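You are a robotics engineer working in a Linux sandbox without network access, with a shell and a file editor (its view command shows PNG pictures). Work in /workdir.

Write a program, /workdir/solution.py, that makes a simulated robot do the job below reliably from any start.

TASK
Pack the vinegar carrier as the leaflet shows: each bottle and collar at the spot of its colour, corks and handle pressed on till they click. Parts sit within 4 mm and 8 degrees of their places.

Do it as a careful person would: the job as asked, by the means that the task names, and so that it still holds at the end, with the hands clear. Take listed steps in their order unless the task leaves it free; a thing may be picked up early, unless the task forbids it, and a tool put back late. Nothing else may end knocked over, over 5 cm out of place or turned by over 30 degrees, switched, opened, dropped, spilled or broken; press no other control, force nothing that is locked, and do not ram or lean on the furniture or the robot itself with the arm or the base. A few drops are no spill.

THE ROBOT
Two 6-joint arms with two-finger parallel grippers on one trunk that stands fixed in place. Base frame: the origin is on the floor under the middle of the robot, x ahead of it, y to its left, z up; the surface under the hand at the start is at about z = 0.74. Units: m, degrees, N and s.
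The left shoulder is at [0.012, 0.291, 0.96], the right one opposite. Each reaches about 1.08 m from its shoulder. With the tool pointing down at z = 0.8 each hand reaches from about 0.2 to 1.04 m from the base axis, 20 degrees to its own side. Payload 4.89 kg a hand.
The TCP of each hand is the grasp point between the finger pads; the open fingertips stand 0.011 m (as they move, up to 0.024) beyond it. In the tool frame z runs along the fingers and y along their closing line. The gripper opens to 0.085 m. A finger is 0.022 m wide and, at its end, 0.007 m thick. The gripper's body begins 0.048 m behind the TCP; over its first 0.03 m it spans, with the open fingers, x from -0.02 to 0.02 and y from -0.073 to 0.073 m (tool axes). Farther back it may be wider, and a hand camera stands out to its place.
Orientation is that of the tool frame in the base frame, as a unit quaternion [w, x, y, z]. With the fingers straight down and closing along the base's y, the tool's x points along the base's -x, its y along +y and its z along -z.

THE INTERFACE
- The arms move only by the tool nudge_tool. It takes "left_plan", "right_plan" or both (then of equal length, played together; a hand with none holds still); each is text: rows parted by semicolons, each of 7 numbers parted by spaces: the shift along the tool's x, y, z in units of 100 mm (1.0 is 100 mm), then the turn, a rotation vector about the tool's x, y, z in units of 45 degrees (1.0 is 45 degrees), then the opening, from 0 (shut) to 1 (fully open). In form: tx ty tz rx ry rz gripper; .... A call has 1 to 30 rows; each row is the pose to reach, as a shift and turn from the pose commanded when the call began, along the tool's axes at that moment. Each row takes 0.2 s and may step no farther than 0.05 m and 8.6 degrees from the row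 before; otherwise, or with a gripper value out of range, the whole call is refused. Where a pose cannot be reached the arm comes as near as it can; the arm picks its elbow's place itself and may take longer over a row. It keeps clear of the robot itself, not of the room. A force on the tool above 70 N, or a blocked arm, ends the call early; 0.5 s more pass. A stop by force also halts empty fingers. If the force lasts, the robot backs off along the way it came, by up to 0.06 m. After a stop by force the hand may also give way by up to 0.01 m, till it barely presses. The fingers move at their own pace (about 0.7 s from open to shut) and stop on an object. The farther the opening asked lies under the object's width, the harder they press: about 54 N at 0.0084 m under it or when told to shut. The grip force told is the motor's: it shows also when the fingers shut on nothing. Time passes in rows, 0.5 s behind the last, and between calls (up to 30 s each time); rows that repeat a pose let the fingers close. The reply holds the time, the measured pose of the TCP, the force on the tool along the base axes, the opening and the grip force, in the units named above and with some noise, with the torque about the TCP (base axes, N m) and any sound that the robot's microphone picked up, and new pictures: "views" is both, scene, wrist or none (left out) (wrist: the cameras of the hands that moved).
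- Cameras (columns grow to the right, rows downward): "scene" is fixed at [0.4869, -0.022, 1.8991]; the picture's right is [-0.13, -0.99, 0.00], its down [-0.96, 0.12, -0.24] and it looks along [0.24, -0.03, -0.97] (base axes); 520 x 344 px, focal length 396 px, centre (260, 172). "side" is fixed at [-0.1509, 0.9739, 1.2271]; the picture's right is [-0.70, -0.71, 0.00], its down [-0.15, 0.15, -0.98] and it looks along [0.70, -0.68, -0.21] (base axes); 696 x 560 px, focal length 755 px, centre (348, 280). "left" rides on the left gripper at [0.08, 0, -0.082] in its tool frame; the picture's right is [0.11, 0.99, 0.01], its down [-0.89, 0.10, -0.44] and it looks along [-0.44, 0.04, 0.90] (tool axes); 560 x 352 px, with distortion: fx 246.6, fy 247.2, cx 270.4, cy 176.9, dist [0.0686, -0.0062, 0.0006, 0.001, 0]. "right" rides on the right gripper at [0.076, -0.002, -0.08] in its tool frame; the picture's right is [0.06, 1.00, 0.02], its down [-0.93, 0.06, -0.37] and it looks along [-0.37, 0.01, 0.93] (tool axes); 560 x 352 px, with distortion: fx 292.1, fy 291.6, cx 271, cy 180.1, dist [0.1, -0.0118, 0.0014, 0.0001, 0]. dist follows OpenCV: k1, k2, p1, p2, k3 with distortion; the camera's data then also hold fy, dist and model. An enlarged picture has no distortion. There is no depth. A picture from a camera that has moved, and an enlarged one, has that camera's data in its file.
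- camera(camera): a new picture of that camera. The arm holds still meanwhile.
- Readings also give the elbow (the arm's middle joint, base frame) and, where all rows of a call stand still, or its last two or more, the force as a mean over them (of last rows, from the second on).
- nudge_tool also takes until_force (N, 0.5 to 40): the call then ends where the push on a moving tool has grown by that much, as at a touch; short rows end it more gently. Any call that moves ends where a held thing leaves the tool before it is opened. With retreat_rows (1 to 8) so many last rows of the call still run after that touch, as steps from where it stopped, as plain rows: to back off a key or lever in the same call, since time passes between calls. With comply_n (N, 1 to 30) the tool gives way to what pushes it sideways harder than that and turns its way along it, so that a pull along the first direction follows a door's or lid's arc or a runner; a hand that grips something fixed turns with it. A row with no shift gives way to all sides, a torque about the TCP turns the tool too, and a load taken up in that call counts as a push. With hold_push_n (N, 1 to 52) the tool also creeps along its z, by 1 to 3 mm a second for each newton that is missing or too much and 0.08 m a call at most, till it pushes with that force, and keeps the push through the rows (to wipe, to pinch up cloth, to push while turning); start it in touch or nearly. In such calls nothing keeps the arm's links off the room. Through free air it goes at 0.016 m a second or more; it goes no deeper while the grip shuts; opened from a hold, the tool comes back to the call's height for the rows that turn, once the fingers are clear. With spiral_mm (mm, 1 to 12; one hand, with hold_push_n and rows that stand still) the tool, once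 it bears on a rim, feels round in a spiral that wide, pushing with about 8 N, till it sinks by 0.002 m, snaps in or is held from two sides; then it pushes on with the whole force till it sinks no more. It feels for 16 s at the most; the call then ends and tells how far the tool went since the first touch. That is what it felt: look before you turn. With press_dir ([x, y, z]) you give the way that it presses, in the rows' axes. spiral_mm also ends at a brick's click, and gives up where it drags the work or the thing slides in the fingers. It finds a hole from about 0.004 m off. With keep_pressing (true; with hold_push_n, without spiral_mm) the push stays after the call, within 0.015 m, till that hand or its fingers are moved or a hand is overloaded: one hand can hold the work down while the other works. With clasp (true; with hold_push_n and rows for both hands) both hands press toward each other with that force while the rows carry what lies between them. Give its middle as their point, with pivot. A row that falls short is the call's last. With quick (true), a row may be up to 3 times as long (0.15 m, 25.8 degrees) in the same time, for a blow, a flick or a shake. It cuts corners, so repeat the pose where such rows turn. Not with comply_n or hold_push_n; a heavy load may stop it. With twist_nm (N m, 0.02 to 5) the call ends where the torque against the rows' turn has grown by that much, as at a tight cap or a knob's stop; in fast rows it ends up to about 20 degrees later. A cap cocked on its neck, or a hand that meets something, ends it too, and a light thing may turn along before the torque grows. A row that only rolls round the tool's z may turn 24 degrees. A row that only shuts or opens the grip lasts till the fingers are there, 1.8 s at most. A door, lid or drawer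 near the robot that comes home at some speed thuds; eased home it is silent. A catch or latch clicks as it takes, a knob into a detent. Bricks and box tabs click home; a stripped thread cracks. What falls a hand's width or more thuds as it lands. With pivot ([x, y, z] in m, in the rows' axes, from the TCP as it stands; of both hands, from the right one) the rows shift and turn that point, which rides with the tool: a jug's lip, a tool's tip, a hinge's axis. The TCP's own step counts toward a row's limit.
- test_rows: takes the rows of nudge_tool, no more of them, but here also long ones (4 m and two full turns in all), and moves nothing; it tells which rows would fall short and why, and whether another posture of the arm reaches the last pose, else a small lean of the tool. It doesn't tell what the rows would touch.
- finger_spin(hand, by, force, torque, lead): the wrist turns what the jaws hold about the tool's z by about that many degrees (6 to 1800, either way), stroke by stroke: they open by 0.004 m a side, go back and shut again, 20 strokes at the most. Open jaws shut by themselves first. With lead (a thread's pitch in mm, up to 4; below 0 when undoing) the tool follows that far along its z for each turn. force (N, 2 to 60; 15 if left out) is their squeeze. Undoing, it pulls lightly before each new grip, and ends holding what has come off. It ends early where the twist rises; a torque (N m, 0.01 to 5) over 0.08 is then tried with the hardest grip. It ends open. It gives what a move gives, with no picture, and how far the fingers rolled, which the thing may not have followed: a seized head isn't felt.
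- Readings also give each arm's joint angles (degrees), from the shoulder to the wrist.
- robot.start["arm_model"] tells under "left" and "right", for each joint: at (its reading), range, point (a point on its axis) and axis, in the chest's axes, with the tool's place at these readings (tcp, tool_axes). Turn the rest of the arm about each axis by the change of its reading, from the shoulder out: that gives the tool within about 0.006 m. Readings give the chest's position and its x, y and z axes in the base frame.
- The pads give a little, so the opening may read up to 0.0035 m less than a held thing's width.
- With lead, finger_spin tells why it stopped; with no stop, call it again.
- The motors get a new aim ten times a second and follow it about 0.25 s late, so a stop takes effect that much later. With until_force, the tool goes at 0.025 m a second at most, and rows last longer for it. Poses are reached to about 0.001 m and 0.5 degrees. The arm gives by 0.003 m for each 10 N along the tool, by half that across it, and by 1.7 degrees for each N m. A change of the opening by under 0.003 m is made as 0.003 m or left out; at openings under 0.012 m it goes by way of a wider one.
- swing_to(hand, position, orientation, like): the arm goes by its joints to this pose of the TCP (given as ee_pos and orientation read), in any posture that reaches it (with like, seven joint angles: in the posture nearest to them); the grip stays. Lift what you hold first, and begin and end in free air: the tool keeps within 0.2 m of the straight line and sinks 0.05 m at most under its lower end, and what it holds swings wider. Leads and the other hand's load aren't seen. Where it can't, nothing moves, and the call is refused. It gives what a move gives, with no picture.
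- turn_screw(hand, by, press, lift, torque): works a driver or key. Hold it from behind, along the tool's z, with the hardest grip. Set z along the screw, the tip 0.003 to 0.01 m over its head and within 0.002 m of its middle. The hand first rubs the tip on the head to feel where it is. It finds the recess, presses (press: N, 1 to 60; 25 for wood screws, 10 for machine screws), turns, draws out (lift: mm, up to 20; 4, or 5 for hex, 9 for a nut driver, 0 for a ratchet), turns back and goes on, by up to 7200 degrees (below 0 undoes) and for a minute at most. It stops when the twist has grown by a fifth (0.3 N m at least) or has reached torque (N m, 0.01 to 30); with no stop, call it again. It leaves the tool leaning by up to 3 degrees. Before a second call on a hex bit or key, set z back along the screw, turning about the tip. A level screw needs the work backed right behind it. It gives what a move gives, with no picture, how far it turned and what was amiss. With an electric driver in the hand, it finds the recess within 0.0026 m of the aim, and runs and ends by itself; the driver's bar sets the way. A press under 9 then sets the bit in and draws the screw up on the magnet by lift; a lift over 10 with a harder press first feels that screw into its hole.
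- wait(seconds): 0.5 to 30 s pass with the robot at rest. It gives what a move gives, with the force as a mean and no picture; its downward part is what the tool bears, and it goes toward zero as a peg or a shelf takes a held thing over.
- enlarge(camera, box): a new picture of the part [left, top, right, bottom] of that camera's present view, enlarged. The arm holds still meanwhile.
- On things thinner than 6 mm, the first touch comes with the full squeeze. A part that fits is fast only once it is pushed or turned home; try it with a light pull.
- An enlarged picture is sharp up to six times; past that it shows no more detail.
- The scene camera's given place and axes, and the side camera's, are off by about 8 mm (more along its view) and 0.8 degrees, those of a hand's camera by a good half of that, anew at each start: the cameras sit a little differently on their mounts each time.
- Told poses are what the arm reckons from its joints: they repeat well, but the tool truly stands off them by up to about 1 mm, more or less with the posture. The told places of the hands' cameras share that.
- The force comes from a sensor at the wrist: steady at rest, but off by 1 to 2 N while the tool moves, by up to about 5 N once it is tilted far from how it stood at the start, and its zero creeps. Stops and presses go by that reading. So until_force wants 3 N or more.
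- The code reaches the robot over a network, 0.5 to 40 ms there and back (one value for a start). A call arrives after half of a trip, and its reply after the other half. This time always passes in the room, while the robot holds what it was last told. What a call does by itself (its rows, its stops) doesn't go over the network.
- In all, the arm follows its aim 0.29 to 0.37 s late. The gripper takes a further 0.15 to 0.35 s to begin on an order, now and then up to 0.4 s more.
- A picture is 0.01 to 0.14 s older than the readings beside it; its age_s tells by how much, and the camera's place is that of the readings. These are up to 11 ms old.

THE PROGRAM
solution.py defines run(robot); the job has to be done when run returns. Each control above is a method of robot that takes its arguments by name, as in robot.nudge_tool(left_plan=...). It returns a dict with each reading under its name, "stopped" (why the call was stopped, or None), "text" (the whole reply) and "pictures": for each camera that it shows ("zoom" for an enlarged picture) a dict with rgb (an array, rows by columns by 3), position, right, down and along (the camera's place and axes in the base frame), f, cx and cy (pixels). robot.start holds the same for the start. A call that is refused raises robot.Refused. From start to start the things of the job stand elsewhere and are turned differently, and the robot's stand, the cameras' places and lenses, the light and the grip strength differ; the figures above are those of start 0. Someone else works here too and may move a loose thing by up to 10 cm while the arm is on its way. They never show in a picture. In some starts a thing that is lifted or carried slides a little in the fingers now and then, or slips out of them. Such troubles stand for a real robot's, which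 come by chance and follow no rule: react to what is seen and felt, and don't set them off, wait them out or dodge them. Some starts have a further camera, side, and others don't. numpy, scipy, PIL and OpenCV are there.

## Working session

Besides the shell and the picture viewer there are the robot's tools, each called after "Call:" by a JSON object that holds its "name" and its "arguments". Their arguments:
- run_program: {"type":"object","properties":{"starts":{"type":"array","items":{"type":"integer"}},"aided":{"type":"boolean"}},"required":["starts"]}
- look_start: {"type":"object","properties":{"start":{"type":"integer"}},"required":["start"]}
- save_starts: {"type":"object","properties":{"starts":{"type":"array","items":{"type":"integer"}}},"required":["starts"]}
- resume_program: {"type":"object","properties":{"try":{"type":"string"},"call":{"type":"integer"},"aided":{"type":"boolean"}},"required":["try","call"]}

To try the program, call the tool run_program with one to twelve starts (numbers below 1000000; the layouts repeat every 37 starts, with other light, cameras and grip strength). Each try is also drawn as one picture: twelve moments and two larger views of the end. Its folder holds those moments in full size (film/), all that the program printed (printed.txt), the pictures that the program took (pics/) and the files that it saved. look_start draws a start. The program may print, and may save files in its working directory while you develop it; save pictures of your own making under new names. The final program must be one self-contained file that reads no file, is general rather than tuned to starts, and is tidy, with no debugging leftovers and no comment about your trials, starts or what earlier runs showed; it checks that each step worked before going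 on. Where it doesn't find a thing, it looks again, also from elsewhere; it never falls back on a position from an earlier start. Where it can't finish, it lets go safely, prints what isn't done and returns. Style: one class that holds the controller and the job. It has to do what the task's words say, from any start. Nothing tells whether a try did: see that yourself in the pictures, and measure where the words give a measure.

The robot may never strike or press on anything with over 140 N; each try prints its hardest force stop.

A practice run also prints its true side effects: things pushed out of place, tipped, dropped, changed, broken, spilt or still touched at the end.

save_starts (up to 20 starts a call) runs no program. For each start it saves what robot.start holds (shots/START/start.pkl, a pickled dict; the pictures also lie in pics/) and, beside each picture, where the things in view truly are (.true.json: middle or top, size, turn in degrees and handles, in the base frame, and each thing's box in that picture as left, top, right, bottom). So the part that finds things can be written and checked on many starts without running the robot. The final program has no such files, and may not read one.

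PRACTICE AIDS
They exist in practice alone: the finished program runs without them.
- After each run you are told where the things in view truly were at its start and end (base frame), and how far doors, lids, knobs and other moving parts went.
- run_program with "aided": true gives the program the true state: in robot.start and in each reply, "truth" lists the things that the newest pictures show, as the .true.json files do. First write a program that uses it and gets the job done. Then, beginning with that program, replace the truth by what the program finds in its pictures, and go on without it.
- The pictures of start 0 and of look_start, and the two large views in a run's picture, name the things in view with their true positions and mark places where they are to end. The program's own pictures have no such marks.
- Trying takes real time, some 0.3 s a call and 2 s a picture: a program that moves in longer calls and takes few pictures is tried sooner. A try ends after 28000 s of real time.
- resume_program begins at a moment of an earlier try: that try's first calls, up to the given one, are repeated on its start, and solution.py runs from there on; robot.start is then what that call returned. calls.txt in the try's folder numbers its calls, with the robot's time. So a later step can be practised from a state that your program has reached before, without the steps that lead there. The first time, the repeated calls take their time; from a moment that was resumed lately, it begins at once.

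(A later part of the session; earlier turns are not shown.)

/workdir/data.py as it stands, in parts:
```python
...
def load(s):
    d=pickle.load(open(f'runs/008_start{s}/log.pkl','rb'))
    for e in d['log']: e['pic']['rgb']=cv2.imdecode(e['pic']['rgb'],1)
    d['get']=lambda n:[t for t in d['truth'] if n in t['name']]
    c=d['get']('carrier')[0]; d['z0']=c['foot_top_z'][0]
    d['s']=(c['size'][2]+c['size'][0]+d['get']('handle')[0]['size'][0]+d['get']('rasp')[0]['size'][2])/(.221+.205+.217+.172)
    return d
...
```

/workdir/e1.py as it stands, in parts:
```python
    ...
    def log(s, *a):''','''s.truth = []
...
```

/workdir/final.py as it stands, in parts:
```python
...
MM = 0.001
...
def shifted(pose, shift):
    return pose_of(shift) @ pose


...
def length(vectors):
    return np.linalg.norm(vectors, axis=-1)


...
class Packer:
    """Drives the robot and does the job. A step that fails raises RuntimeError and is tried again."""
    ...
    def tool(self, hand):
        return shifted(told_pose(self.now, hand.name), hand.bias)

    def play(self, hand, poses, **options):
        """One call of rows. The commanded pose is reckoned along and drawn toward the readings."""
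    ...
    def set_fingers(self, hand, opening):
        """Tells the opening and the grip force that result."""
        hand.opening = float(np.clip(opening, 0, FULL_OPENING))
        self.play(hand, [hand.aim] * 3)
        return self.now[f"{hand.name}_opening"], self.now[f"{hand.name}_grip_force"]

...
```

Call:
{"name": "run_program", "arguments": {"starts": [1,2,3,4,5,6,7,8,9,10,11,12], "aided": true}}

```text
start 1: the program ran to its end; ended at 557 s after 365 calls; force stops 0; side effects: none; picture: runs/011_start1/film.png
truly, at the start (base frame, m): bottle carrier middle [0.79, 0.048, 0.855], turned -78.0 degrees; raspberry vinegar bottle middle [0.931, 0.261, 0.831], turned 73.0 degrees; red neck collar middle [0.804, -0.129, 0.754], turned -116.0 degrees; tarragon vinegar bottle middle [0.755, 0.22, 0.831], turned -89.0 degrees; green neck collar middle [0.765, -0.436, 0.754], turned -1.0 degrees; honey vinegar bottle middle [0.888, 0.053, 0.831], turned 17.0 degrees; yellow neck collar middle [0.82, -0.192, 0.754], turned -146.0 degrees; cork stopper middle [0.985, -0.01, 0.76], turned 114.0 degrees; cork stopper middle [0.708, 0.137, 0.76], turned 177.0 degrees; cork stopper middle [0.717, -0.135, 0.76], turned -126.0 degrees; oak handle middle [0.917, -0.18, 0.754], turned -81.0 degrees
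truly, at the end (base frame, m): bottle carrier middle [0.655, 0.017, 0.855], turned -66.0 degrees; raspberry vinegar bottle middle [0.632, 0.074, 0.838], turned 9.0 degrees; red neck collar middle [0.632, 0.074, 0.893], turned -17.0 degrees; tarragon vinegar bottle middle [0.656, 0.017, 0.838], turned -156.0 degrees; green neck collar middle [0.656, 0.017, 0.893], turned 128.0 degrees; honey vinegar bottle middle [0.68, -0.038, 0.838], turned -34.0 degrees; yellow neck collar middle [0.68, -0.038, 0.893], turned 148.0 degrees; cork stopper middle [0.985, -0.01, 0.76], turned 114.0 degrees; cork stopper middle [0.632, 0.074, 0.921], turned 127.0 degrees; cork stopper middle [0.717, -0.135, 0.76], turned -126.0 degrees; oak handle middle [0.917, -0.18, 0.754], turned -81.0 degrees
bring carrier
Trying again: the cork could not be reached
Trying again: the cork could not be reached
Trying again: the cork could not be reached
Trying again: the cork could not be reached
Trying again: the cork could not be reached
Trying again: the cork could not be reached
Stopping: a step keeps failing
Not done: cork, cork, handle.
calls 365 clock 556.9 cpu 32

start 2: the program ran to its end; ended at 310 s after 213 calls; force stops 0; side effects: none; picture: runs/011_start2/film.png
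truly, at the start (base frame, m): bottle carrier middle [0.689, 0.092, 0.856], turned -99.0 degrees; raspberry vinegar bottle middle [0.592, 0.341, 0.832], turned -102.0 degrees; red neck collar middle [0.625, -0.306, 0.755], turned 7.0 degrees; tarragon vinegar bottle middle [0.737, 0.269, 0.832], turned 120.0 degrees; green neck collar middle [0.62, -0.241, 0.755], turned -23.0 degrees; honey vinegar bottle middle [0.521, 0.17, 0.832], turned -89.0 degrees; yellow neck collar middle [0.704, -0.108, 0.755], turned -82.0 degrees; cork stopper middle [0.459, -0.32, 0.761], turned -7.0 degrees; cork stopper middle [0.612, -0.38, 0.761], turned -146.0 degrees; cork stopper middle [0.67, -0.229, 0.761], turned 143.0 degrees; oak handle middle [0.767, -0.213, 0.755], turned -87.0 degrees
truly, at the end (base frame, m): bottle carrier middle [0.674, 0.077, 0.856], turned -99.0 degrees; raspberry vinegar bottle middle [0.684, 0.139, 0.839], turned 157.0 degrees; red neck collar middle [0.623, -0.307, 0.755], turned 5.0 degrees; tarragon vinegar bottle middle [0.674, 0.078, 0.839], turned 21.0 degrees; green neck collar middle [0.62, -0.241, 0.755], turned -23.0 degrees; honey vinegar bottle middle [0.664, 0.017, 0.839], turned -54.0 degrees; yellow neck collar middle [0.704, -0.108, 0.755], turned -82.0 degrees; cork stopper middle [0.459, -0.32, 0.761], turned -7.0 degrees; cork stopper middle [0.612, -0.38, 0.761], turned -146.0 degrees; cork stopper middle [0.67, -0.229, 0.761], turned 143.0 degrees; oak handle middle [0.767, -0.213, 0.755], turned -87.0 degrees
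bring carrier
Trying again: the fingers missed the red collar
Trying again: the fingers missed the red collar
Trying again: the fingers missed the red collar
Trying again: the fingers missed the red collar
Trying again: the fingers missed the red collar
Trying again: the fingers missed the red collar
Stopping: a step keeps failing
Not done: red collar, green collar, yellow collar, cork, cork, cork, handle.
calls 213 clock 310.2 cpu 12

start 3: the program ran to its end; ended at 374 s after 291 calls; force stops 0; side effects: none; picture: runs/011_start3/film.png
truly, at the start (base frame, m): bottle carrier middle [0.57, 0.102, 0.861], turned 22.0 degrees; raspberry vinegar bottle middle [0.617, 0.21, 0.835], turned 108.0 degrees; red neck collar middle [0.721, -0.181, 0.753], turned 23.0 degrees; tarragon vinegar bottle middle [0.692, 0.456, 0.835], turned -41.0 degrees; green neck collar middle [0.728, -0.106, 0.753], turned 10.0 degrees; honey vinegar bottle middle [0.774, 0.161, 0.835], turned -32.0 degrees; yellow neck collar middle [0.616, -0.34, 0.753], turned -177.0 degrees; cork stopper middle [0.672, -0.094, 0.759], turned -129.0 degrees; cork stopper middle [0.522, -0.218, 0.759], turned -178.0 degrees; cork stopper middle [0.677, -0.022, 0.759], turned 160.0 degrees; oak handle middle [0.817, -0.123, 0.753], turned -107.0 degrees
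truly, at the end (base frame, m): bottle carrier middle [0.565, 0.08, 0.861], turned 12.0 degrees; raspberry vinegar bottle middle [0.5, 0.068, 0.844], turned 74.0 degrees; red neck collar middle [0.5, 0.068, 0.903], turned 110.0 degrees; tarragon vinegar bottle middle [0.564, 0.079, 0.844], turned -44.0 degrees; green neck collar middle [0.564, 0.079, 0.903], turned 5.0 degrees; honey vinegar bottle middle [0.629, 0.093, 0.844], turned -5.0 degrees; yellow neck collar middle [0.629, 0.093, 0.903], turned -165.0 degrees; cork stopper middle [0.629, 0.093, 0.933], turned -132.0 degrees; cork stopper middle [0.564, 0.079, 0.933], turned 179.0 degrees; cork stopper middle [0.5, 0.068, 0.933], turned 142.0 degrees; oak handle middle [0.565, 0.08, 0.97], turned -168.0 degrees
The carrier is packed.
calls 291 clock 373.9 cpu 14

start 4: the program ran to its end; ended at 396 s after 283 calls; force stops 0; side effects: none; picture: runs/011_start4/film.png
truly, at the start (base frame, m): bottle carrier middle [0.696, 0.085, 0.851], turned -74.0 degrees; raspberry vinegar bottle middle [0.804, 0.423, 0.827], turned 34.0 degrees; red neck collar middle [0.691, -0.23, 0.751], turned 141.0 degrees; tarragon vinegar bottle middle [0.784, 0.283, 0.827], turned -24.0 degrees; green neck collar middle [0.851, 0.045, 0.751], turned -60.0 degrees; honey vinegar bottle middle [0.631, 0.436, 0.827], turned 46.0 degrees; yellow neck collar middle [0.807, -0.278, 0.751], turned -145.0 degrees; cork stopper middle [0.783, -0.176, 0.757], turned 78.0 degrees; cork stopper middle [0.924, 0.171, 0.757], turned -24.0 degrees; cork stopper middle [0.613, 0.061, 0.757], turned 139.0 degrees; oak handle middle [0.885, -0.119, 0.751], turned -78.0 degrees
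truly, at the end (base frame, m): bottle carrier middle [0.696, 0.085, 0.851], turned -74.0 degrees; raspberry vinegar bottle middle [0.68, 0.143, 0.834], turned -58.0 degrees; red neck collar middle [0.68, 0.143, 0.889], turned 141.0 degrees; tarragon vinegar bottle middle [0.696, 0.085, 0.834], turned -96.0 degrees; green neck collar middle [0.696, 0.085, 0.889], turned -107.0 degrees; honey vinegar bottle middle [0.714, 0.027, 0.835], turned -38.0 degrees; yellow neck collar middle [0.714, 0.027, 0.889], turned -42.0 degrees; cork stopper middle [0.68, 0.143, 0.916], turned 169.0 degrees; cork stopper middle [0.696, 0.085, 0.916], turned -98.0 degrees; cork stopper middle [0.714, 0.027, 0.916], turned 64.0 degrees; oak handle middle [0.696, 0.085, 0.95], turned -74.0 degrees
Trying again: stopped in row 5 (left hand): the held thing left the tool; the commanded pose is now the measured one
The carrier is packed.
calls 283 clock 395.5 cpu 14

start 5: the program ran to its end; ended at 403 s after 310 calls; force stops 0; side effects: none; picture: runs/011_start5/film.png
truly, at the start (base frame, m): bottle carrier middle [0.637, 0.209, 0.858], turned 12.0 degrees; raspberry vinegar bottle middle [0.572, 0.372, 0.834], turned -172.0 degrees; red neck collar middle [0.64, 0.01, 0.758], turned -125.0 degrees; tarragon vinegar bottle middle [0.714, 0.431, 0.834], turned -15.0 degrees; green neck collar middle [0.697, -0.268, 0.758], turned 90.0 degrees; honey vinegar bottle middle [0.78, 0.304, 0.834], turned -180.0 degrees; yellow neck collar middle [0.625, -0.109, 0.758], turned -56.0 degrees; cork stopper middle [0.464, 0.009, 0.763], turned -29.0 degrees; cork stopper middle [0.544, 0.047, 0.763], turned -12.0 degrees; cork stopper middle [0.458, -0.17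, 0.763], turned 115.0 degrees; oak handle middle [0.693, -0.047, 0.758], turned -83.0 degrees; leaflet middle [0.912, -0.151, 0.874], turned -90.0 degrees
truly, at the end (base frame, m): bottle carrier middle [0.577, 0.164, 0.858], turned 12.0 degrees; raspberry vinegar bottle middle [0.517, 0.153, 0.842], turned -176.0 degrees; red neck collar middle [0.517, 0.153, 0.896], turned -112.0 degrees; tarragon vinegar bottle middle [0.576, 0.165, 0.842], turned -19.0 degrees; green neck collar middle [0.576, 0.165, 0.896], turned 105.0 degrees; honey vinegar bottle middle [0.636, 0.177, 0.842], turned -168.0 degrees; yellow neck collar middle [0.636, 0.177, 0.896], turned -59.0 degrees; cork stopper middle [0.576, 0.165, 0.924], turned -47.0 degrees; cork stopper middle [0.517, 0.153, 0.924], turned -46.0 degrees; cork stopper middle [0.636, 0.177, 0.924], turned 129.0 degrees; oak handle middle [0.577, 0.164, 0.958], turned -168.0 degrees
bring carrier
The carrier is packed.
calls 310 clock 403.2 cpu 15

start 6: the program ran to its end; ended at 398 s after 287 calls; force stops 0; side effects: none; picture: runs/011_start6/film.png
truly, at the start (base frame, m): bottle carrier middle [0.693, 0.07, 0.85], turned -88.0 degrees; raspberry vinegar bottle middle [0.777, 0.372, 0.824], turned -45.0 degrees; red neck collar middle [0.554, -0.078, 0.742], turned 128.0 degrees; tarragon vinegar bottle middle [0.724, 0.279, 0.824], turned -119.0 degrees; green neck collar middle [0.837, -0.18, 0.742], turned -94.0 degrees; honey vinegar bottle middle [0.537, 0.276, 0.824], turned 148.0 degrees; yellow neck collar middle [0.779, -0.117, 0.742], turned 177.0 degrees; cork stopper middle [0.596, 0.094, 0.749], turned 178.0 degrees; cork stopper middle [0.772, -0.187, 0.749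], turned -2.0 degrees; cork stopper middle [0.644, -0.32, 0.749], turned -113.0 degrees; oak handle middle [0.812, 0.101, 0.742], turned 89.0 degrees
truly, at the end (base frame, m): bottle carrier middle [0.694, 0.07, 0.85], turned -88.0 degrees; raspberry vinegar bottle middle [0.691, 0.136, 0.833], turned -133.0 degrees; red neck collar middle [0.691, 0.136, 0.891], turned 58.0 degrees; tarragon vinegar bottle middle [0.694, 0.071, 0.833], turned 153.0 degrees; green neck collar middle [0.694, 0.07, 0.891], turned -17.0 degrees; honey vinegar bottle middle [0.696, 0.005, 0.833], turned 60.0 degrees; yellow neck collar middle [0.696, 0.005, 0.891], turned -124.0 degrees; cork stopper middle [0.694, 0.071, 0.921], turned -116.0 degrees; cork stopper middle [0.696, 0.005, 0.921], turned 74.0 degrees; cork stopper middle [0.691, 0.136, 0.921], turned -17.0 degrees; oak handle middle [0.694, 0.07, 0.958], turned 92.0 degrees
The carrier is packed.
calls 287 clock 397.9 cpu 13

start 7: the program ran to its end; ended at 693 s after 486 calls; force stops 0; side effects: none; picture: runs/011_start7/film.png
truly, at the start (base frame, m): bottle carrier middle [0.769, 0.103, 0.854], turned 79.0 degrees; raspberry vinegar bottle middle [0.871, 0.168, 0.828], turned -94.0 degrees; red neck collar middle [0.775, -0.176, 0.745], turned -134.0 degrees; tarragon vinegar bottle middle [0.584, 0.178, 0.828], turned 22.0 degrees; green neck collar middle [0.791, -0.325, 0.745], turned -54.0 degrees; honey vinegar bottle middle [0.664, 0.28, 0.828], turned -116.0 degrees; yellow neck collar middle [0.804, -0.064, 0.745], turned 62.0 degrees; cork stopper middle [0.676, -0.34, 0.752], turned -129.0 degrees; cork stopper middle [0.696, -0.269, 0.752], turned -11.0 degrees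; cork stopper middle [0.662, -0.036, 0.752], turned -171.0 degrees; oak handle middle [0.854, -0.211, 0.745], turned -75.0 degrees
truly, at the end (base frame, m): bottle carrier middle [0.56, -0.015, 0.854], turned 79.0 degrees; raspberry vinegar bottle middle [0.547, -0.082, 0.837], turned -179.0 degrees; red neck collar middle [0.547, -0.082, 0.896], turned -70.0 degrees; tarragon vinegar bottle middle [0.559, -0.016, 0.837], turned 56.0 degrees; green neck collar middle [0.56, -0.016, 0.896], turned 25.0 degrees; honey vinegar bottle middle [0.571, 0.05, 0.837], turned 143.0 degrees; yellow neck collar middle [0.571, 0.049, 0.896], turned -175.0 degrees; cork stopper middle [0.571, 0.05, 0.926], turned -49.0 degrees; cork stopper middle [0.559, -0.016, 0.926], turned 69.0 degrees; cork stopper middle [0.547, -0.082, 0.926], turned -151.0 degrees; oak handle middle [0.56, -0.015, 0.964], turned 80.0 degrees
bring carrier
Trying again: the handle does not go on
Trying again: the handle does not go on
Trying again: the handle does not go on
The carrier is packed.
calls 486 clock 693.4 cpu 16

start 8: the program ran to its end; ended at 428 s after 307 calls; force stops 0; side effects: none; picture: runs/011_start8/film.png
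truly, at the start (base frame, m): bottle carrier middle [0.737, 0.172, 0.851], turned -99.0 degrees; raspberry vinegar bottle middle [0.745, 0.436, 0.825], turned 63.0 degrees; red neck collar middle [0.793, -0.139, 0.742], turned 138.0 degrees; tarragon vinegar bottle middle [0.628, 0.319, 0.825], turned -168.0 degrees; green neck collar middle [0.83, 0.013, 0.742], turned 98.0 degrees; honey vinegar bottle middle [0.927, 0.29, 0.825], turned -68.0 degrees; yellow neck collar middle [0.762, -0.064, 0.742], turned 167.0 degrees; cork stopper middle [0.651, 0.181, 0.748], turned -73.0 degrees; cork stopper middle [0.623, 0.09, 0.748], turned -13.0 degrees; cork stopper middle [0.827, 0.239, 0.748], turned -12.0 degrees; oak handle middle [0.909, 0.059, 0.742], turned -77.0 degrees
truly, at the end (base frame, m): bottle carrier middle [0.527, 0.127, 0.851], turned -99.0 degrees; raspberry vinegar bottle middle [0.537, 0.193, 0.834], turned -52.0 degrees; red neck collar middle [0.537, 0.193, 0.893], turned -153.0 degrees; tarragon vinegar bottle middle [0.527, 0.127, 0.834], turned 93.0 degrees; green neck collar middle [0.527, 0.126, 0.893], turned 164.0 degrees; honey vinegar bottle middle [0.518, 0.06, 0.834], turned -167.0 degrees; yellow neck collar middle [0.518, 0.061, 0.893], turned -126.0 degrees; cork stopper middle [0.518, 0.06, 0.923], turned -52.0 degrees; cork stopper middle [0.527, 0.127, 0.923], turned -52.0 degrees; cork stopper middle [0.537, 0.193, 0.923], turned -112.0 degrees; oak handle middle [0.527, 0.127, 0.961], turned -99.0 degrees
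bring carrier
The carrier is packed.
calls 307 clock 427.6 cpu 14

start 9: the program ran to its end; ended at 475 s after 377 calls; force stops 6, the hardest at 109 N; side effects: none; picture: runs/011_start9/film.png
truly, at the start (base frame, m): bottle carrier middle [0.88, 0.01, 0.842], turned -118.0 degrees; raspberry vinegar bottle middle [0.993, 0.149, 0.819], turned -11.0 degrees; red neck collar middle [0.697, -0.343, 0.743], turned -79.0 degrees; tarragon vinegar bottle middle [0.752, 0.169, 0.819], turned 145.0 degrees; green neck collar middle [0.802, -0.287, 0.743], turned -45.0 degrees; honey vinegar bottle middle [0.854, 0.275, 0.819], turned 22.0 degrees; yellow neck collar middle [0.821, -0.169, 0.743], turned -176.0 degrees; cork stopper middle [0.76, -0.07, 0.749], turned 147.0 degrees; cork stopper middle [0.661, 0.096, 0.749], turned 21.0 degrees; cork stopper middle [0.601, -0.101, 0.749], turned 5.0 degrees; oak handle middle [0.916, -0.329, 0.743], turned -59.0 degrees
truly, at the end (base frame, m): bottle carrier middle [0.716, -0.005, 0.842], turned -138.0 degrees; raspberry vinegar bottle middle [0.76, 0.037, 0.826], turned 76.0 degrees; red neck collar middle [0.76, 0.037, 0.88], turned -63.0 degrees; tarragon vinegar bottle middle [0.716, -0.006, 0.826], turned -156.0 degrees; green neck collar middle [0.716, -0.006, 0.88], turned 13.0 degrees; honey vinegar bottle middle [0.671, -0.047, 0.826], turned 67.0 degrees; yellow neck collar middle [0.671, -0.047, 0.88], turned -147.0 degrees; cork stopper middle [0.716, -0.006, 0.908], turned 71.0 degrees; cork stopper middle [0.76, 0.037, 0.908], turned 65.0 degrees; cork stopper middle [0.601, -0.101, 0.749], turned 5.0 degrees; oak handle middle [0.916, -0.329, 0.743], turned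 -59.0 degrees
bring carrier
Trying again: something lies under the carrier
bring carrier
Trying again: the cork could not be reached
Trying again: stopped in row 2 (right hand): the force on the tool passed its limit at 104 N (the readings are from after the stop); the commanded pose is now the measured one
Trying again: stopped in row 2 (right hand): the force on the tool passed its limit at 103 N (the readings are from after the stop); the commanded pose is now the measured one
Trying again: stopped in row 6 (right hand): the force on the tool passed its limit at 71 N (the readings are from after the stop); the commanded pose is now the measured one
Trying again: stopped in row 2 (right hand): the force on the tool passed its limit at 109 N (the readings are from after the stop); the commanded pose is now the measured one
Trying again: stopped in row 2 (right hand): the force on the tool passed its limit at 104 N (the readings are from after the stop); the commanded pose is now the measured one
Trying again: stopped in row 6 (right hand): the force on the tool passed its limit at 70 N (the readings are from after the stop); the commanded pose is now the measured one
Stopping: a step keeps failing
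Not done: cork, handle.
calls 377 clock 475.4 cpu 24

start 10: the program ran to its end; ended at 336 s after 240 calls; force stops 0; side effects: vin collar green broken; picture: runs/011_start10/film.png
truly, at the start (base frame, m): bottle carrier middle [0.84, 0.03, 0.838], turned -40.0 degrees; raspberry vinegar bottle middle [0.952, 0.281, 0.814], turned 157.0 degrees; red neck collar middle [0.903, -0.095, 0.739], turned -110.0 degrees; tarragon vinegar bottle middle [0.899, 0.393, 0.814], turned 84.0 degrees; green neck collar middle [0.865, -0.253, 0.739], turned 69.0 degrees; honey vinegar bottle middle [0.744, 0.255, 0.814], turned -7.0 degrees; yellow neck collar middle [0.742, -0.176, 0.739], turned -107.0 degrees; cork stopper middle [0.928, -0.178, 0.745], turned 78.0 degrees; cork stopper middle [0.856, -0.155, 0.745], turned -34.0 degrees; cork stopper middle [0.934, -0.253, 0.745], turned 180.0 degrees; oak handle middle [0.986, -0.134, 0.739], turned -95.0 degrees
truly, at the end (base frame, m): bottle carrier middle [0.72, 0.045, 0.838], turned -40.0 degrees; raspberry vinegar bottle middle [0.674, 0.083, 0.822], turned 118.0 degrees; red neck collar middle [0.674, 0.083, 0.876], turned -175.0 degrees; tarragon vinegar bottle middle [0.72, 0.046, 0.822], turned 40.0 degrees; green neck collar middle [0.865, -0.255, 0.739], turned 75.0 degrees; honey vinegar bottle middle [0.766, 0.008, 0.822], turned -47.0 degrees; yellow neck collar middle [0.742, -0.176, 0.739], turned -107.0 degrees; cork stopper middle [0.928, -0.178, 0.745], turned 78.0 degrees; cork stopper middle [0.856, -0.155, 0.745], turned -34.0 degrees; cork stopper middle [0.934, -0.253, 0.745], turned 180.0 degrees; oak handle middle [0.986, -0.134, 0.739], turned -95.0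 degrees
bring carrier
Trying again: the fingers missed the green collar
Trying again: the fingers missed the green collar
Trying again: the fingers missed the green collar
Trying again: the fingers missed the green collar
Trying again: the fingers missed the green collar
Trying again: the fingers missed the green collar
Stopping: a step keeps failing
Not done: green collar, yellow collar, cork, cork, cork, handle.
calls 240 clock 335.9 cpu 13

start 11: the program ran to its end; ended at 632 s after 451 calls; force stops 0; side effects: vin collar yellow broken; picture: runs/011_start11/film.png
truly, at the start (base frame, m): bottle carrier middle [0.888, 0.035, 0.84], turned -23.0 degrees; raspberry vinegar bottle middle [0.891, 0.444, 0.817], turned -41.0 degrees; red neck collar middle [0.843, -0.169, 0.743], turned 130.0 degrees; tarragon vinegar bottle middle [0.858, 0.305, 0.817], turned 114.0 degrees; green neck collar middle [0.807, -0.301, 0.743], turned -159.0 degrees; honey vinegar bottle middle [0.715, 0.246, 0.817], turned 119.0 degrees; yellow neck collar middle [0.841, -0.088, 0.743], turned -54.0 degrees; cork stopper middle [0.971, -0.303, 0.749], turned -30.0 degrees; cork stopper middle [0.7, 0.064, 0.749], turned 63.0 degrees; cork stopper middle [0.66, -0.128, 0.749], turned -126.0 degrees; oak handle middle [0.926, -0.179, 0.743], turned 82.0 degrees
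truly, at the end (base frame, m): bottle carrier middle [0.635, -0.01, 0.84], turned -23.0 degrees; raspberry vinegar bottle middle [0.58, 0.012, 0.824], turned -80.0 degrees; red neck collar middle [0.58, 0.012, 0.877], turned 66.0 degrees; tarragon vinegar bottle middle [0.634, -0.01, 0.824], turned 85.0 degrees; green neck collar middle [0.634, -0.01, 0.877], turned 172.0 degrees; honey vinegar bottle middle [0.69, -0.034, 0.824], turned 96.0 degrees; yellow neck collar middle [0.574, -0.109, 0.743], turned -28.0 degrees; cork stopper middle [0.971, -0.303, 0.749], turned -30.0 degrees; cork stopper middle [0.7, 0.064, 0.749], turned 63.0 degrees; cork stopper middle [0.66, -0.128, 0.749], turned -126.0 degrees; oak handle middle [0.926, -0.179, 0.743], turned 82.0 degrees
bring carrier
Trying again: the red collar stopped 26 mm over its place
Trying again: the red collar sits askew in the fingers
Trying again: the red collar stopped 28 mm over its place
Trying again: the yellow collar does not go on
Trying again: the yellow collar does not go on
Trying again: the yellow collar does not go on
Trying again: the fingers missed the yellow collar
Trying again: the fingers missed the yellow collar
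Trying again: the fingers missed the yellow collar
Stopping: a step keeps failing
Not done: yellow collar, cork, cork, cork, handle.
calls 451 clock 632.2 cpu 15

start 12: the program ran to its end; ended at 286 s after 203 calls; force stops 0; side effects: vin collar red broken; picture: runs/011_start12/film.png
truly, at the start (base frame, m): bottle carrier middle [0.666, 0.028, 0.852], turned 20.0 degrees; raspberry vinegar bottle middle [0.762, 0.163, 0.826], turned 43.0 degrees; red neck collar middle [0.745, -0.291, 0.744], turned 62.0 degrees; tarragon vinegar bottle middle [0.538, 0.199, 0.826], turned 35.0 degrees; green neck collar middle [0.7, -0.148, 0.744], turned -138.0 degrees; honey vinegar bottle middle [0.759, 0.297, 0.826], turned 82.0 degrees; yellow neck collar middle [0.77, -0.18, 0.744], turned -36.0 degrees; cork stopper middle [0.857, -0.341, 0.75], turned 22.0 degrees; cork stopper middle [0.871, 0.007, 0.75], turned 76.0 degrees; cork stopper middle [0.673, -0.342, 0.75], turned -99.0 degrees; oak handle middle [0.816, -0.166, 0.744], turned -76.0 degrees
truly, at the end (base frame, m): bottle carrier middle [0.666, 0.028, 0.852], turned 20.0 degrees; raspberry vinegar bottle middle [0.605, 0.006, 0.835], turned 78.0 degrees; red neck collar middle [0.745, -0.299, 0.744], turned 63.0 degrees; tarragon vinegar bottle middle [0.666, 0.028, 0.835], turned 70.0 degrees; green neck collar middle [0.7, -0.148, 0.744], turned -138.0 degrees; honey vinegar bottle middle [0.728, 0.052, 0.835], turned 102.0 degrees; yellow neck collar middle [0.77, -0.18, 0.744], turned -36.0 degrees; cork stopper middle [0.857, -0.341, 0.75], turned 22.0 degrees; cork stopper middle [0.871, 0.007, 0.75], turned 76.0 degrees; cork stopper middle [0.673, -0.342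, 0.75], turned -99.0 degrees; oak handle middle [0.816, -0.166, 0.744], turned -76.0 degrees
Trying again: the fingers missed the red collar
Trying again: the fingers missed the red collar
Trying again: the fingers missed the red collar
Trying again: the fingers missed the red collar
Trying again: the fingers missed the red collar
Trying again: the fingers missed the red collar
Stopping: a step keeps failing
Not done: red collar, green collar, yellow collar, cork, cork, cork, handle.
calls 203 clock 286.4 cpu 12
```

```bash
cd /workdir && for s in 1 2 3 4 5 6 7 8 9 10 11 12; do echo "-- $s $(grep -m1 calib runs/011_start$s/log.txt | grep -o 'scale [0-9.]*')"; awk '/== pack .* collar/{c=1} /== pack cork/{c=0} c' runs/011_start$s/log.txt | grep -E 'move . 3 |measure' | awk '/measure/{if(p)printf "| ";p=0;next}{for(i=1;i<=NF;i++) if($i=="op"){split($(i+1),a,"/"); if(a[2]<41){printf "%s g%s  ",$(i+1),$(i+3);p=1}}}' | cut -c1-420; echo; done; grep -h '\*\*' runs/011_start*/log.txt | head -20
```

```text
-- 1 scale 0.9783
31.2/30.7 g4  | 30.8/30.7 g3  | 31.5/30.7 g7  | 

-- 2 scale 0.9830
31.6/30.9 g1  36.4/36.5 g0  30.4/30.1 g0  36.0/36.5 g0  29.5/29.3 g2  36.4/36.5 g0  | 30.4/30.9 g0  36.4/36.5 g0  30.4/30.1 g0  36.4/36.5 g0  29.5/29.3 g1  36.8/36.5 g0  | 30.8/30.9 g0  36.8/36.5 g0  30.8/30.1 g0  36.8/36.5 g0  30.0/29.3 g1  36.8/36.5 g0  | 30.8/30.9 g0  36.8/36.5 g0  30.0/30.1 g0  36.8/36.5 g0  30.0/29.3 g0  36.8/36.5 g0  | 30.8/30.9 g0  36.8/36.5 g0  30.0/30.1 g0  36.8/36.5 g0  30.0/29.3 g0  36.8/3

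-- 3 scale 1.0599
34.3/33.4 g4  | 34.8/33.4 g5  | 34.8/33.4 g7  | 

-- 4 scale 0.9714
31.4/30.4 g4  | 31.4/30.4 g5  | 31.4/30.4 g5  | 

-- 5 scale 0.9764
31.6/30.7 g7  | 31.9/30.7 g5  | 31.2/30.7 g3  | 

-- 6 scale 1.0473
34.4/33.0 g2  39.2/38.6 g0  34.0/32.2 g4  | 34.0/33.0 g2  38.8/38.6 g0  34.0/32.2 g4  | 34.4/33.0 g3  | 

-- 7 scale 1.0684
34.8/33.6 g3  39.5/39.2 g0  34.5/32.8 g7  | 34.8/33.6 g3  | 34.0/33.6 g2  38.7/39.2 g0  34.0/32.8 g4  | 

-- 8 scale 1.0682
34.8/33.7 g3  | 34.8/33.7 g2  39.6/39.3 g0  34.4/32.9 g4  | 34.8/33.7 g2  39.6/39.3 g0  34.8/32.9 g4  | 

-- 9 scale 0.9732
31.2/30.4 g3  | 31.6/30.4 g3  | 31.2/30.4 g3  36.0/36.0 g0  30.8/29.6 g5  | 

-- 10 scale 0.9645
31.0/30.2 g3  | 31.0/30.2 g1  36.0/35.8 g0  29.2/29.4 g0  36.0/35.8 g0  29.2/28.6 g0  36.0/35.8 g0  | 29.9/30.2 g0  36.0/35.8 g0  29.2/29.4 g0  36.0/35.8 g0  29.2/28.6 g0  36.0/35.8 g0  | 29.9/30.2 g0  36.0/35.8 g0  29.2/29.4 g0  36.0/35.8 g0  29.2/28.6 g0  36.0/35.8 g0  | 29.9/30.2 g0  36.0/35.8 g0  29.2/29.4 g0  36.0/35.8 g0  29.2/28.6 g0  36.0/35.8 g0  | 29.9/30.2 g0  36.0/35.8 g0  29.2/29.4 g0  36.0/35.8 g0  29.2

-- 11 scale 0.9475
29.9/29.6 g2  35.7/35.2 g0  29.6/28.8 g3  | 29.3/28.8 g2  29.3/28.8 g3  | 30.4/28.8 g7  | 30.4/29.6 g2  35.1/35.2 g0  28.7/28.8 g7  | 29.9/29.6 g1  35.1/35.2 g0  28.4/28.8 g6  | 29.9/29.6 g1  34.8/35.2 g0  28.4/28.8 g6  | 28.4/28.8 g6  28.4/28.8 g5  | 28.4/28.8 g4  28.4/28.8 g5  | 28.4/28.8 g5  28.4/28.8 g5  | 29.9/29.6 g0  35.1/35.2 g0  29.6/28.8 g2  35.1/35.2 g0  28.4/28.0 g0  35.7/35.2 g0  | 29.6/29.6 g0  35.7/35.

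-- 12 scale 1.0540
33.2/33.2 g0  38.8/38.8 g0  32.8/32.4 g0  38.8/38.8 g0  31.6/31.6 g0  38.8/38.8 g0  | 33.6/33.2 g0  38.8/38.8 g0  32.8/32.4 g0  38.8/38.8 g0  31.6/31.6 g0  38.8/38.8 g0  | 33.6/33.2 g0  38.8/38.8 g0  32.8/32.4 g0  38.8/38.8 g0  31.6/31.6 g0  38.8/38.8 g0  | 33.6/33.2 g0  38.8/38.8 g0  32.8/32.4 g0  38.8/38.8 g0  31.6/31.6 g0  38.8/38.8 g0  | 33.6/33.2 g0  38.8/38.8 g0  32.8/32.4 g0  38.8/38.8 g0  31.6/31.6 g0  38.8/3

 49  66.6 ** moved bottle carrier [721.  45. 838.] by 120 tilt 0
 45  58.4 ** moved bottle carrier [674.  77. 856.] by 21 tilt 0
 22  26.1 ** moved bottle carrier [565.  79. 861.] by 24 tilt 0
261 336.8 ** moved oak handle [801. -89. 753.] by 38 tilt 0
264 339.4 ** moved oak handle [788. -62. 753.] by 30 tilt 0
 47  65.2 ** moved bottle carrier [577. 164. 858.] by 75 tilt 0
 84 126.5 ** moved raspberry vinegar bottle [517. 152. 842.] by 96 tilt 0
102 150.7 ** moved honey vinegar bottle [636. 177. 842.] by 97 tilt 0
120 175.6 ** moved tarragon vinegar bottle [575. 165. 842.] by 96 tilt 0
142 199.6 ** moved red neck collar [517. 152. 896.] by 74 tilt 0
165 229.4 ** moved green neck collar [576. 165. 896.] by 73 tilt 0
187 254.7 ** moved yellow neck collar [636. 177. 896.] by 73 tilt 0
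251 326.8 ** moved cork stopper [ 451. -220.  763.] by 50 tilt 0
254 329.6 ** moved cork stopper [ 446. -258.  763.] by 38 tilt 0
283 388.9 ** moved oak handle [ 860. -157.  745.] by 54 tilt 0
286 391.6 ** moved oak handle [ 860. -152.  745.] by 5 tilt 0
296 405.9 ** moved oak handle [ 649.  -79. 1018.] by 353 tilt 0
444 637.4 ** moved oak handle [ 711. -120.  745.] by 152 tilt 0
 47  64.3 ** moved bottle carrier [668.  -3. 842.] by 212 tilt 0
177 261.3 ** moved green neck collar [ 802. -330.  743.] by 43 tilt 0
```

```bash
cd /workdir && python3 - <<'EOF'
import pickle
for s in (1,2,3,6,10,11,12):
    d=pickle.load(open(f'runs/011_start{s}/log.pkl','rb'))
    print(s,[(t['name'][:6],t['size']) for t in d['views'][0]['truth'] if 'collar' in t['name'] or 'carr' in t['name']])
EOF
grep -n '== pack red collar' runs/011_start12/log.txt | head -2; awk '/== pack red collar/{c++} c==1' runs/011_start12/log.txt | cut -c1-200; awk '/== pack red collar/{c++} c>1' runs/011_start12/log.txt | grep measure | cut -c1-200; grep -i -E 'crack|heard|sound' runs/011_start12/calls.txt | head; grep -h crack runs/011_start*/log.txt | cut -c1-220
```

```text
1 [('bottle', [0.201, 0.066, 0.217]), ('red ne', [0.032, 0.032, 0.016]), ('green ', [0.032, 0.032, 0.016]), ('yellow', [0.032, 0.032, 0.016])]
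2 [('bottle', [0.201, 0.066, 0.217]), ('red ne', [0.032, 0.032, 0.016]), ('green ', [0.032, 0.032, 0.016]), ('yellow', [0.032, 0.032, 0.016])]
3 [('bottle', [0.217, 0.071, 0.234]), ('red ne', [0.035, 0.035, 0.017]), ('green ', [0.035, 0.035, 0.017]), ('yellow', [0.035, 0.035, 0.017])]
6 [('bottle', [0.215, 0.07, 0.232]), ('red ne', [0.035, 0.035, 0.017]), ('green ', [0.035, 0.035, 0.017]), ('yellow', [0.035, 0.035, 0.017])]
10 [('bottle', [0.198, 0.065, 0.213]), ('red ne', [0.032, 0.032, 0.015]), ('green ', [0.032, 0.032, 0.015]), ('yellow', [0.032, 0.032, 0.015])]
11 [('bottle', [0.193, 0.063, 0.208]), ('red ne', [0.031, 0.031, 0.015]), ('green ', [0.031, 0.031, 0.015]), ('yellow', [0.031, 0.031, 0.015])]
12 [('bottle', [0.216, 0.071, 0.233]), ('red ne', [0.035, 0.035, 0.017]), ('green ', [0.035, 0.035, 0.017]), ('yellow', [0.035, 0.035, 0.017])]
98:105 160.1 == pack red collar
115:121 185.5 == pack red collar
105 160.1 == pack red collar
106 164.0   move l 16 [ 318.5  499.2 1119. ] off [-1.5 -0.8 -1. ] [-0.1 -0.1  0.2] F [0.0, -0.4, 0.2] op 42.4/42.4 g 0    
107 167.9   move r 12 [ 741.5 -301.3 1037.1] off [-1.2  0.9  0.8] [-0.  -0.1  0.2] F [0.1, -0.3, 0.8] op 51.2/50.8 g 0    
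108 167.9 measure right red collar True sup 0.99 sh 1.00 [ 744.6 -291.5  736.3] d [ 1.9 10.7] err [-0.4 -0.5  0.7] tilt 0
110 169.7   move r 1 [ 744.5 -289.9 1035.8] off [-0.1  1.6 -0.5] [-0.   0.   0.2] F [0.5, -1.0, 1.4] op 51.2/50.8 g 0    
111 171.5   move r 6 [ 743.7 -290.7  802. ] off [-0.9  0.8  0.3] [-0.   0.   0.2] F [-0.7, -0.4, 0.9] op 51.2/50.8 g 0    
112 171.5 measure right red collar True sup 0.99 sh 1.00 [ 744.8 -291.4  736.3] d [0.2 0.2] err [-0.2 -0.4  0.7] tilt 0
113 172.4   move r 1 [ 744.5 -290.3  782.6] off [-0.3  1.1 -0.1] [ 0.  -0.1  0.2] F [0.1, -0.2, 1.5] op 51.2/50.8 g 0    
114 174.0   move r 5 [ 744.6 -290.5  763.1] off [-0.1  0.6 -0.4] [-0.   0.   0.2] F [-0.4, -0.1, 0.3] op 51.2/50.8 g 0 {'until_force': 6}   
115 176.0   move r 3 [ 744.7 -290.5  763.4] off [0.  0.4 0. ] [ 0.1 -0.1  0.1] F [0.0, 0.0, 0.3] op 33.2/33.2 g 0  crack stopped in row 3 (right hand): the held thing left the tool 
116 177.6   move r 3 [ 744.7 -290.5  763.5] off [0.  0.3 0.1] [ 0.1 -0.1  0.1] F [0.1, -0.6, 0.3] op 38.8/38.8 g 0    
117 179.0   move r 3 [ 744.7 -290.6  763.5] off [0.  0.2 0.1] [ 0.1 -0.1  0.1] F [-0.4, -0.3, 0.9] op 32.8/32.4 g 0    
118 180.6   move r 3 [ 744.7 -290.5  763.5] off [0.  0.2 0.1] [ 0.  -0.   0.1] F [-0.5, -0.2, 0.9] op 38.8/38.8 g 0    
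119 182.2   move r 3 [ 744.7 -290.5  763.5] off [0.  0.2 0. ] [ 0. -0.  0.] F [-0.3, -0.6, 0.7] op 31.6/31.6 g 0    
120 183.8   move r 3 [ 744.7 -290.5  763.5] off [0.  0.1 0. ] [ 0. -0.  0.] F [-0.2, -0.4, 0.7] op 38.8/38.8 g 0    
121 185.5   move r 3 [ 744.7 -290.5  763.5] off [0.  0.1 0. ] [ 0. -0.  0.] F [-0.3, -0.1, 0.9] op 50.8/50.8 g 0    
121 185.5 !!  the fingers missed the red collar
124 188.3 measure right red collar True sup 0.70 sh 1.00 [ 744.7 -292.6  736.3] d [-0.1 -1.2] err [-0.3 -1.6  0.7] tilt 0
128 191.2 measure right red collar True sup 0.72 sh 1.00 [ 744.9 -292.1  736.3] d [0.2 0.4] err [-0.1 -1.1  0.7] tilt 0
140 207.5 measure right red collar True sup 0.70 sh 1.00 [ 744.4 -290.7  736.3] d [-0.5  1.4] err [-0.6  1.3  0.7] tilt 0
144 210.3 measure right red collar True sup 0.74 sh 1.00 [ 744.8 -293.5  736.3] d [ 0.4 -2.8] err [-0.2 -1.5  0.7] tilt 0
156 226.5 measure right red collar True sup 0.69 sh 1.00 [ 744.4 -294.8  736.3] d [-0.4 -1.2] err [-0.6 -1.8  0.7] tilt 0
160 229.3 measure right red collar True sup 0.71 sh 1.00 [ 744.5 -294.3  736.3] d [0.1 0.5] err [-0.5 -1.3  0.7] tilt 0
172 245.7 measure right red collar True sup 0.66 sh 1.00 [ 744.5 -293.6  736.3] d [-0.   0.6] err [-0.5  1.4  0.7] tilt 0
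176 248.6 measure right red collar True sup 0.73 sh 1.00 [ 745.1 -296.4  736.3] d [ 0.6 -2.8] err [ 0.1 -1.4  0.7] tilt 0
188 265.0 measure right red collar True sup 0.69 sh 1.00 [ 744.5 -299.   736.3] d [-0.6 -2.6] err [-0.5 -2.   0.7] tilt 0
192 267.8 measure right red collar True sup 0.72 sh 1.00 [ 744.9 -298.6  736.3] d [0.4 0.4] err [-0.1 -1.6  0.7] tilt 0
154 228.1   move r 3 [ 864.8 -252.8  758.8] off [-0.   0.2 -0.4] [ 0.1 -0.  -0. ] F [0.1, 0.3, -0.1] op 29.2/29.4 g 0  crack stopped in row 3 (right hand): the held thing left the tool 
414 582.9   move r 3 [ 572.6 -106.9  762.3] off [-0.1  0.1 -0.4] [ 0.1  0.  -0. ] F [-0.3, -0.8, 0.5] op 28.4/28.0 g 0  crack stopped in row 3 (right hand): the held thing left the tool 
115 176.0   move r 3 [ 744.7 -290.5  763.4] off [0.  0.4 0. ] [ 0.1 -0.1  0.1] F [0.0, 0.0, 0.3] op 33.2/33.2 g 0  crack stopped in row 3 (right hand): the held thing left the tool 
```

```bash
cd /workdir && cat > x1_tail.py <<'EOF'

def run(robot):
    p = Packer.__new__(Packer); p.robot = robot; p.now = robot.start; p.clicks = 0
    h = SimpleNamespace(name='right', bias=np.zeros(3), side=-1, foot=np.array([.06,-.42,.96]))
    h.aim = p.tool(h); h.opening = p.now['right_opening']; w = h.opening - 0.016
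    w = min((.03478,.03244,.03183), key=lambda x: abs(x-w)+ (0 if x!=.03183 or h.aim[0,3]>.8 else 1)+(1 if x==.03244 and h.aim[0,3]>.8 else 0))
    z = h.aim.copy()
    def pic(t): cv2.imwrite(t+'.jpg', robot.enlarge(camera='right', box=[170,170,370,296])['pictures']['zoom']['rgb'][...,::-1])
    for k,sq in enumerate(np.arange(-0.8, 4.5, 0.4)):
        p.set_fingers(h, w + 0.0045)
        a = p.set_fingers(h, w - sq*MM); hd = p.now.get('heard')
        p.play(h, [shifted(z,(0,0,.004))]*2); b = p.now['right_opening'], p.now['right_grip_force']
        pic('g%02d_%.1f'%(k,sq))
        T=[t for t in robot.camera(camera='right')['truth'] if 'collar' in t['name']]
        t=min(T,key=lambda t: length(np.array(t['centre'])-z[:3,3]))
        print('%.1f'%sq, 'op %.1f g %.1f | %.1f %.1f'%((a[0]-w)*1000,a[1],(b[0]-w)*1000,b[1]), hd or '', p.now.get('heard') or '', t['centre'][2], t['size'][:2])
        p.play(h, [z]*2)
        if hd: break
EOF
cat final.py x1_tail.py > solution.py; grep -m1 -B1 '31.6/30.9' runs/011_start2/log.txt | cut -c1-60;  grep -m1 -B1 '31.0/30.2 g 1' runs/011_start10/log.txt | cut -c1-60; sed -n 113,116p runs/011_start12/calls.txt | cut -c1-200
```

```text
124 189.0   move r 5 [ 624.4 -306.6  775.3] off [-0.4  0.   
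125 190.8   move r 3 [ 624.4 -306.6  775.3] off [-0.3  0.   
151 222.9   move r 5 [ 864.9 -252.7  759.3] off [0.2 0.6 0.2
152 224.4   move r 3 [ 864.9 -252.7  759.4] off [0.1 0.5 0.3
113 172.4 s nudge_tool
114 174.0 s nudge_tool
115 176.0 s nudge_tool
116 177.6 s nudge_tool
```

Call:
{"name": "resume_program", "arguments": {"try": "011_start12", "call": 114, "aided": true}}

```text
start 12: the program ran to its end; ended at 210 s after 42 calls; force stops 0; side effects: vin collar red broken; the hand isn't clear of vin collar red; picture: runs/012_start12/film.png
truly, at the start (base frame, m): bottle carrier middle [0.666, 0.028, 0.852], turned 20.0 degrees; raspberry vinegar bottle middle [0.762, 0.163, 0.826], turned 43.0 degrees; red neck collar middle [0.745, -0.291, 0.744], turned 62.0 degrees; tarragon vinegar bottle middle [0.538, 0.199, 0.826], turned 35.0 degrees; green neck collar middle [0.7, -0.148, 0.744], turned -138.0 degrees; honey vinegar bottle middle [0.759, 0.297, 0.826], turned 82.0 degrees; yellow neck collar middle [0.77, -0.18, 0.744], turned -36.0 degrees; cork stopper middle [0.857, -0.341, 0.75], turned 22.0 degrees; cork stopper middle [0.871, 0.007, 0.75], turned 76.0 degrees; cork stopper middle [0.673, -0.342, 0.75], turned -99.0 degrees; oak handle middle [0.816, -0.166, 0.744], turned -76.0 degrees
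truly, at the end (base frame, m): bottle carrier middle [0.666, 0.028, 0.852], turned 20.0 degrees; raspberry vinegar bottle middle [0.605, 0.006, 0.835], turned 78.0 degrees; red neck collar middle [0.745, -0.291, 0.744], turned 62.0 degrees; tarragon vinegar bottle middle [0.666, 0.028, 0.835], turned 70.0 degrees; green neck collar middle [0.7, -0.148, 0.744], turned -138.0 degrees; honey vinegar bottle middle [0.728, 0.052, 0.835], turned 102.0 degrees; yellow neck collar middle [0.77, -0.18, 0.744], turned -36.0 degrees; cork stopper middle [0.857, -0.341, 0.75], turned 22.0 degrees; cork stopper middle [0.871, 0.007, 0.75], turned 76.0 degrees; cork stopper middle [0.673, -0.342, 0.75], turned -99.0 degrees; oak handle middle [0.816, -0.166, 0.744], turned -76.0 degrees; leaflet middle [1.017, -0.26, 0.876], turned -97.0 degrees
-0.8 op 0.4 g 0.1 | 0.4 0.0   0.744 [0.035, 0.035]
-0.4 op 0.4 g 0.0 | 0.4 0.1   0.744 [0.035, 0.035]
0.0 op 0.4 g 0.0 | 0.4 0.0   0.744 [0.035, 0.035]
0.4 op 0.0 g 1.5 | 0.0 1.8   0.747 [0.035, 0.035]
0.8 op 0.0 g 1.3 | 0.0 0.9   0.748 [0.035, 0.035]
1.2 op -0.4 g 4.4 | -0.4 4.6   0.748 [0.035, 0.035]
1.6 op -1.2 g 0.1 | -1.2 0.0 crack  0.744 [0.035, 0.035]
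```

Call:
{"name": "resume_program", "arguments": {"try": "011_start2", "call": 124, "aided": true}}

```text
start 2: the program ran to its end; ended at 268 s after 84 calls; force stops 0; side effects: vin collar red is still touched; picture: runs/013_start2/film.png
truly, at the start (base frame, m): bottle carrier middle [0.689, 0.092, 0.856], turned -99.0 degrees; raspberry vinegar bottle middle [0.592, 0.341, 0.832], turned -102.0 degrees; red neck collar middle [0.625, -0.306, 0.755], turned 7.0 degrees; tarragon vinegar bottle middle [0.737, 0.269, 0.832], turned 120.0 degrees; green neck collar middle [0.62, -0.241, 0.755], turned -23.0 degrees; honey vinegar bottle middle [0.521, 0.17, 0.832], turned -89.0 degrees; yellow neck collar middle [0.704, -0.108, 0.755], turned -82.0 degrees; cork stopper middle [0.459, -0.32, 0.761], turned -7.0 degrees; cork stopper middle [0.612, -0.38, 0.761], turned -146.0 degrees; cork stopper middle [0.67, -0.229, 0.761], turned 143.0 degrees; oak handle middle [0.767, -0.213, 0.755], turned -87.0 degrees
truly, at the end (base frame, m): bottle carrier middle [0.674, 0.077, 0.856], turned -99.0 degrees; raspberry vinegar bottle middle [0.684, 0.139, 0.839], turned 157.0 degrees; red neck collar middle [0.624, -0.307, 0.756], turned 5.0 degrees; tarragon vinegar bottle middle [0.674, 0.078, 0.839], turned 21.0 degrees; green neck collar middle [0.62, -0.241, 0.755], turned -23.0 degrees; honey vinegar bottle middle [0.664, 0.017, 0.839], turned -54.0 degrees; yellow neck collar middle [0.704, -0.108, 0.755], turned -82.0 degrees; cork stopper middle [0.459, -0.32, 0.761], turned -7.0 degrees; cork stopper middle [0.612, -0.38, 0.761], turned -146.0 degrees; cork stopper middle [0.67, -0.229, 0.761], turned 143.0 degrees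; oak handle middle [0.767, -0.213, 0.755], turned -87.0 degrees; leaflet middle [0.952, -0.203, 0.889], turned -105.0 degrees
-0.8 op 0.8 g 0.0 | 0.8 0.1   0.755 [0.032, 0.032]
-0.4 op 0.8 g 0.1 | 0.8 0.1   0.755 [0.032, 0.032]
0.0 op -0.1 g 0.0 | -0.1 0.1   0.755 [0.032, 0.032]
0.4 op -0.1 g 0.0 | -0.1 0.0   0.755 [0.032, 0.032]
0.8 op -0.3 g 0.0 | -0.3 0.1   0.755 [0.032, 0.032]
1.2 op -0.8 g 2.3 | -0.8 1.9   0.759 [0.032, 0.032]
1.6 op -1.2 g 3.4 | -1.2 3.4   0.758 [0.032, 0.032]
2.0 op -1.2 g 4.5 | -1.2 4.5   0.758 [0.032, 0.032]
2.4 op -1.2 g 5.2 | -1.2 5.3   0.758 [0.032, 0.032]
2.8 op -1.2 g 5.5 | -1.2 5.3   0.76 [0.032, 0.032]
3.2 op -2.0 g 10.0 | -1.6 8.1   0.758 [0.032, 0.032]
3.6 op -2.0 g 11.1 | -2.0 10.7   0.758 [0.032, 0.032]
4.0 op -2.0 g 7.9 | -2.0 8.5   0.758 [0.032, 0.032]
4.4 op -2.0 g 9.7 | -2.0 9.6   0.759 [0.032, 0.032]
```

Call:
{"name": "resume_program", "arguments": {"try": "011_start10", "call": 151, "aided": true}}

```text
start 10: the program ran to its end; ended at 264 s after 48 calls; force stops 0; side effects: vin collar green broken; the hand isn't clear of vin collar green; picture: runs/014_start10/film.png
truly, at the start (base frame, m): bottle carrier middle [0.84, 0.03, 0.838], turned -40.0 degrees; raspberry vinegar bottle middle [0.952, 0.281, 0.814], turned 157.0 degrees; red neck collar middle [0.903, -0.095, 0.739], turned -110.0 degrees; tarragon vinegar bottle middle [0.899, 0.393, 0.814], turned 84.0 degrees; green neck collar middle [0.865, -0.253, 0.739], turned 69.0 degrees; honey vinegar bottle middle [0.744, 0.255, 0.814], turned -7.0 degrees; yellow neck collar middle [0.742, -0.176, 0.739], turned -107.0 degrees; cork stopper middle [0.928, -0.178, 0.745], turned 78.0 degrees; cork stopper middle [0.856, -0.155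, 0.745], turned -34.0 degrees; cork stopper middle [0.934, -0.253, 0.745], turned 180.0 degrees; oak handle middle [0.986, -0.134, 0.739], turned -95.0 degrees
truly, at the end (base frame, m): bottle carrier middle [0.72, 0.045, 0.838], turned -40.0 degrees; raspberry vinegar bottle middle [0.674, 0.083, 0.822], turned 118.0 degrees; red neck collar middle [0.674, 0.083, 0.876], turned -175.0 degrees; tarragon vinegar bottle middle [0.72, 0.046, 0.822], turned 40.0 degrees; green neck collar middle [0.865, -0.252, 0.739], turned 75.0 degrees; honey vinegar bottle middle [0.766, 0.008, 0.822], turned -47.0 degrees; yellow neck collar middle [0.742, -0.176, 0.739], turned -107.0 degrees; cork stopper middle [0.928, -0.178, 0.745], turned 78.0 degrees; cork stopper middle [0.856, -0.155, 0.745], turned -34.0 degrees; cork stopper middle [0.934, -0.253, 0.745], turned 180.0 degrees; oak handle middle [0.986, -0.134, 0.739], turned -95.0 degrees; leaflet middle [1.181, -0.241, 0.867], turned -91.0 degrees
-0.8 op 0.6 g 0.0 | 0.6 0.1   0.739 [0.032, 0.032]
-0.4 op 0.6 g 0.1 | 0.6 0.0   0.739 [0.032, 0.032]
0.0 op -0.1 g 0.0 | -0.1 0.1   0.739 [0.032, 0.032]
0.4 op -0.1 g 0.1 | -0.1 0.0   0.739 [0.032, 0.032]
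0.8 op -0.1 g 0.1 | -0.1 0.1   0.739 [0.032, 0.032]
1.2 op -0.8 g 1.6 | -0.8 1.0   0.743 [0.032, 0.032]
1.6 op -1.6 g 2.4 | -1.6 1.8   0.743 [0.032, 0.032]
2.0 op -1.9 g 0.1 | -1.9 0.0 crack  0.739 [0.032, 0.032]
```

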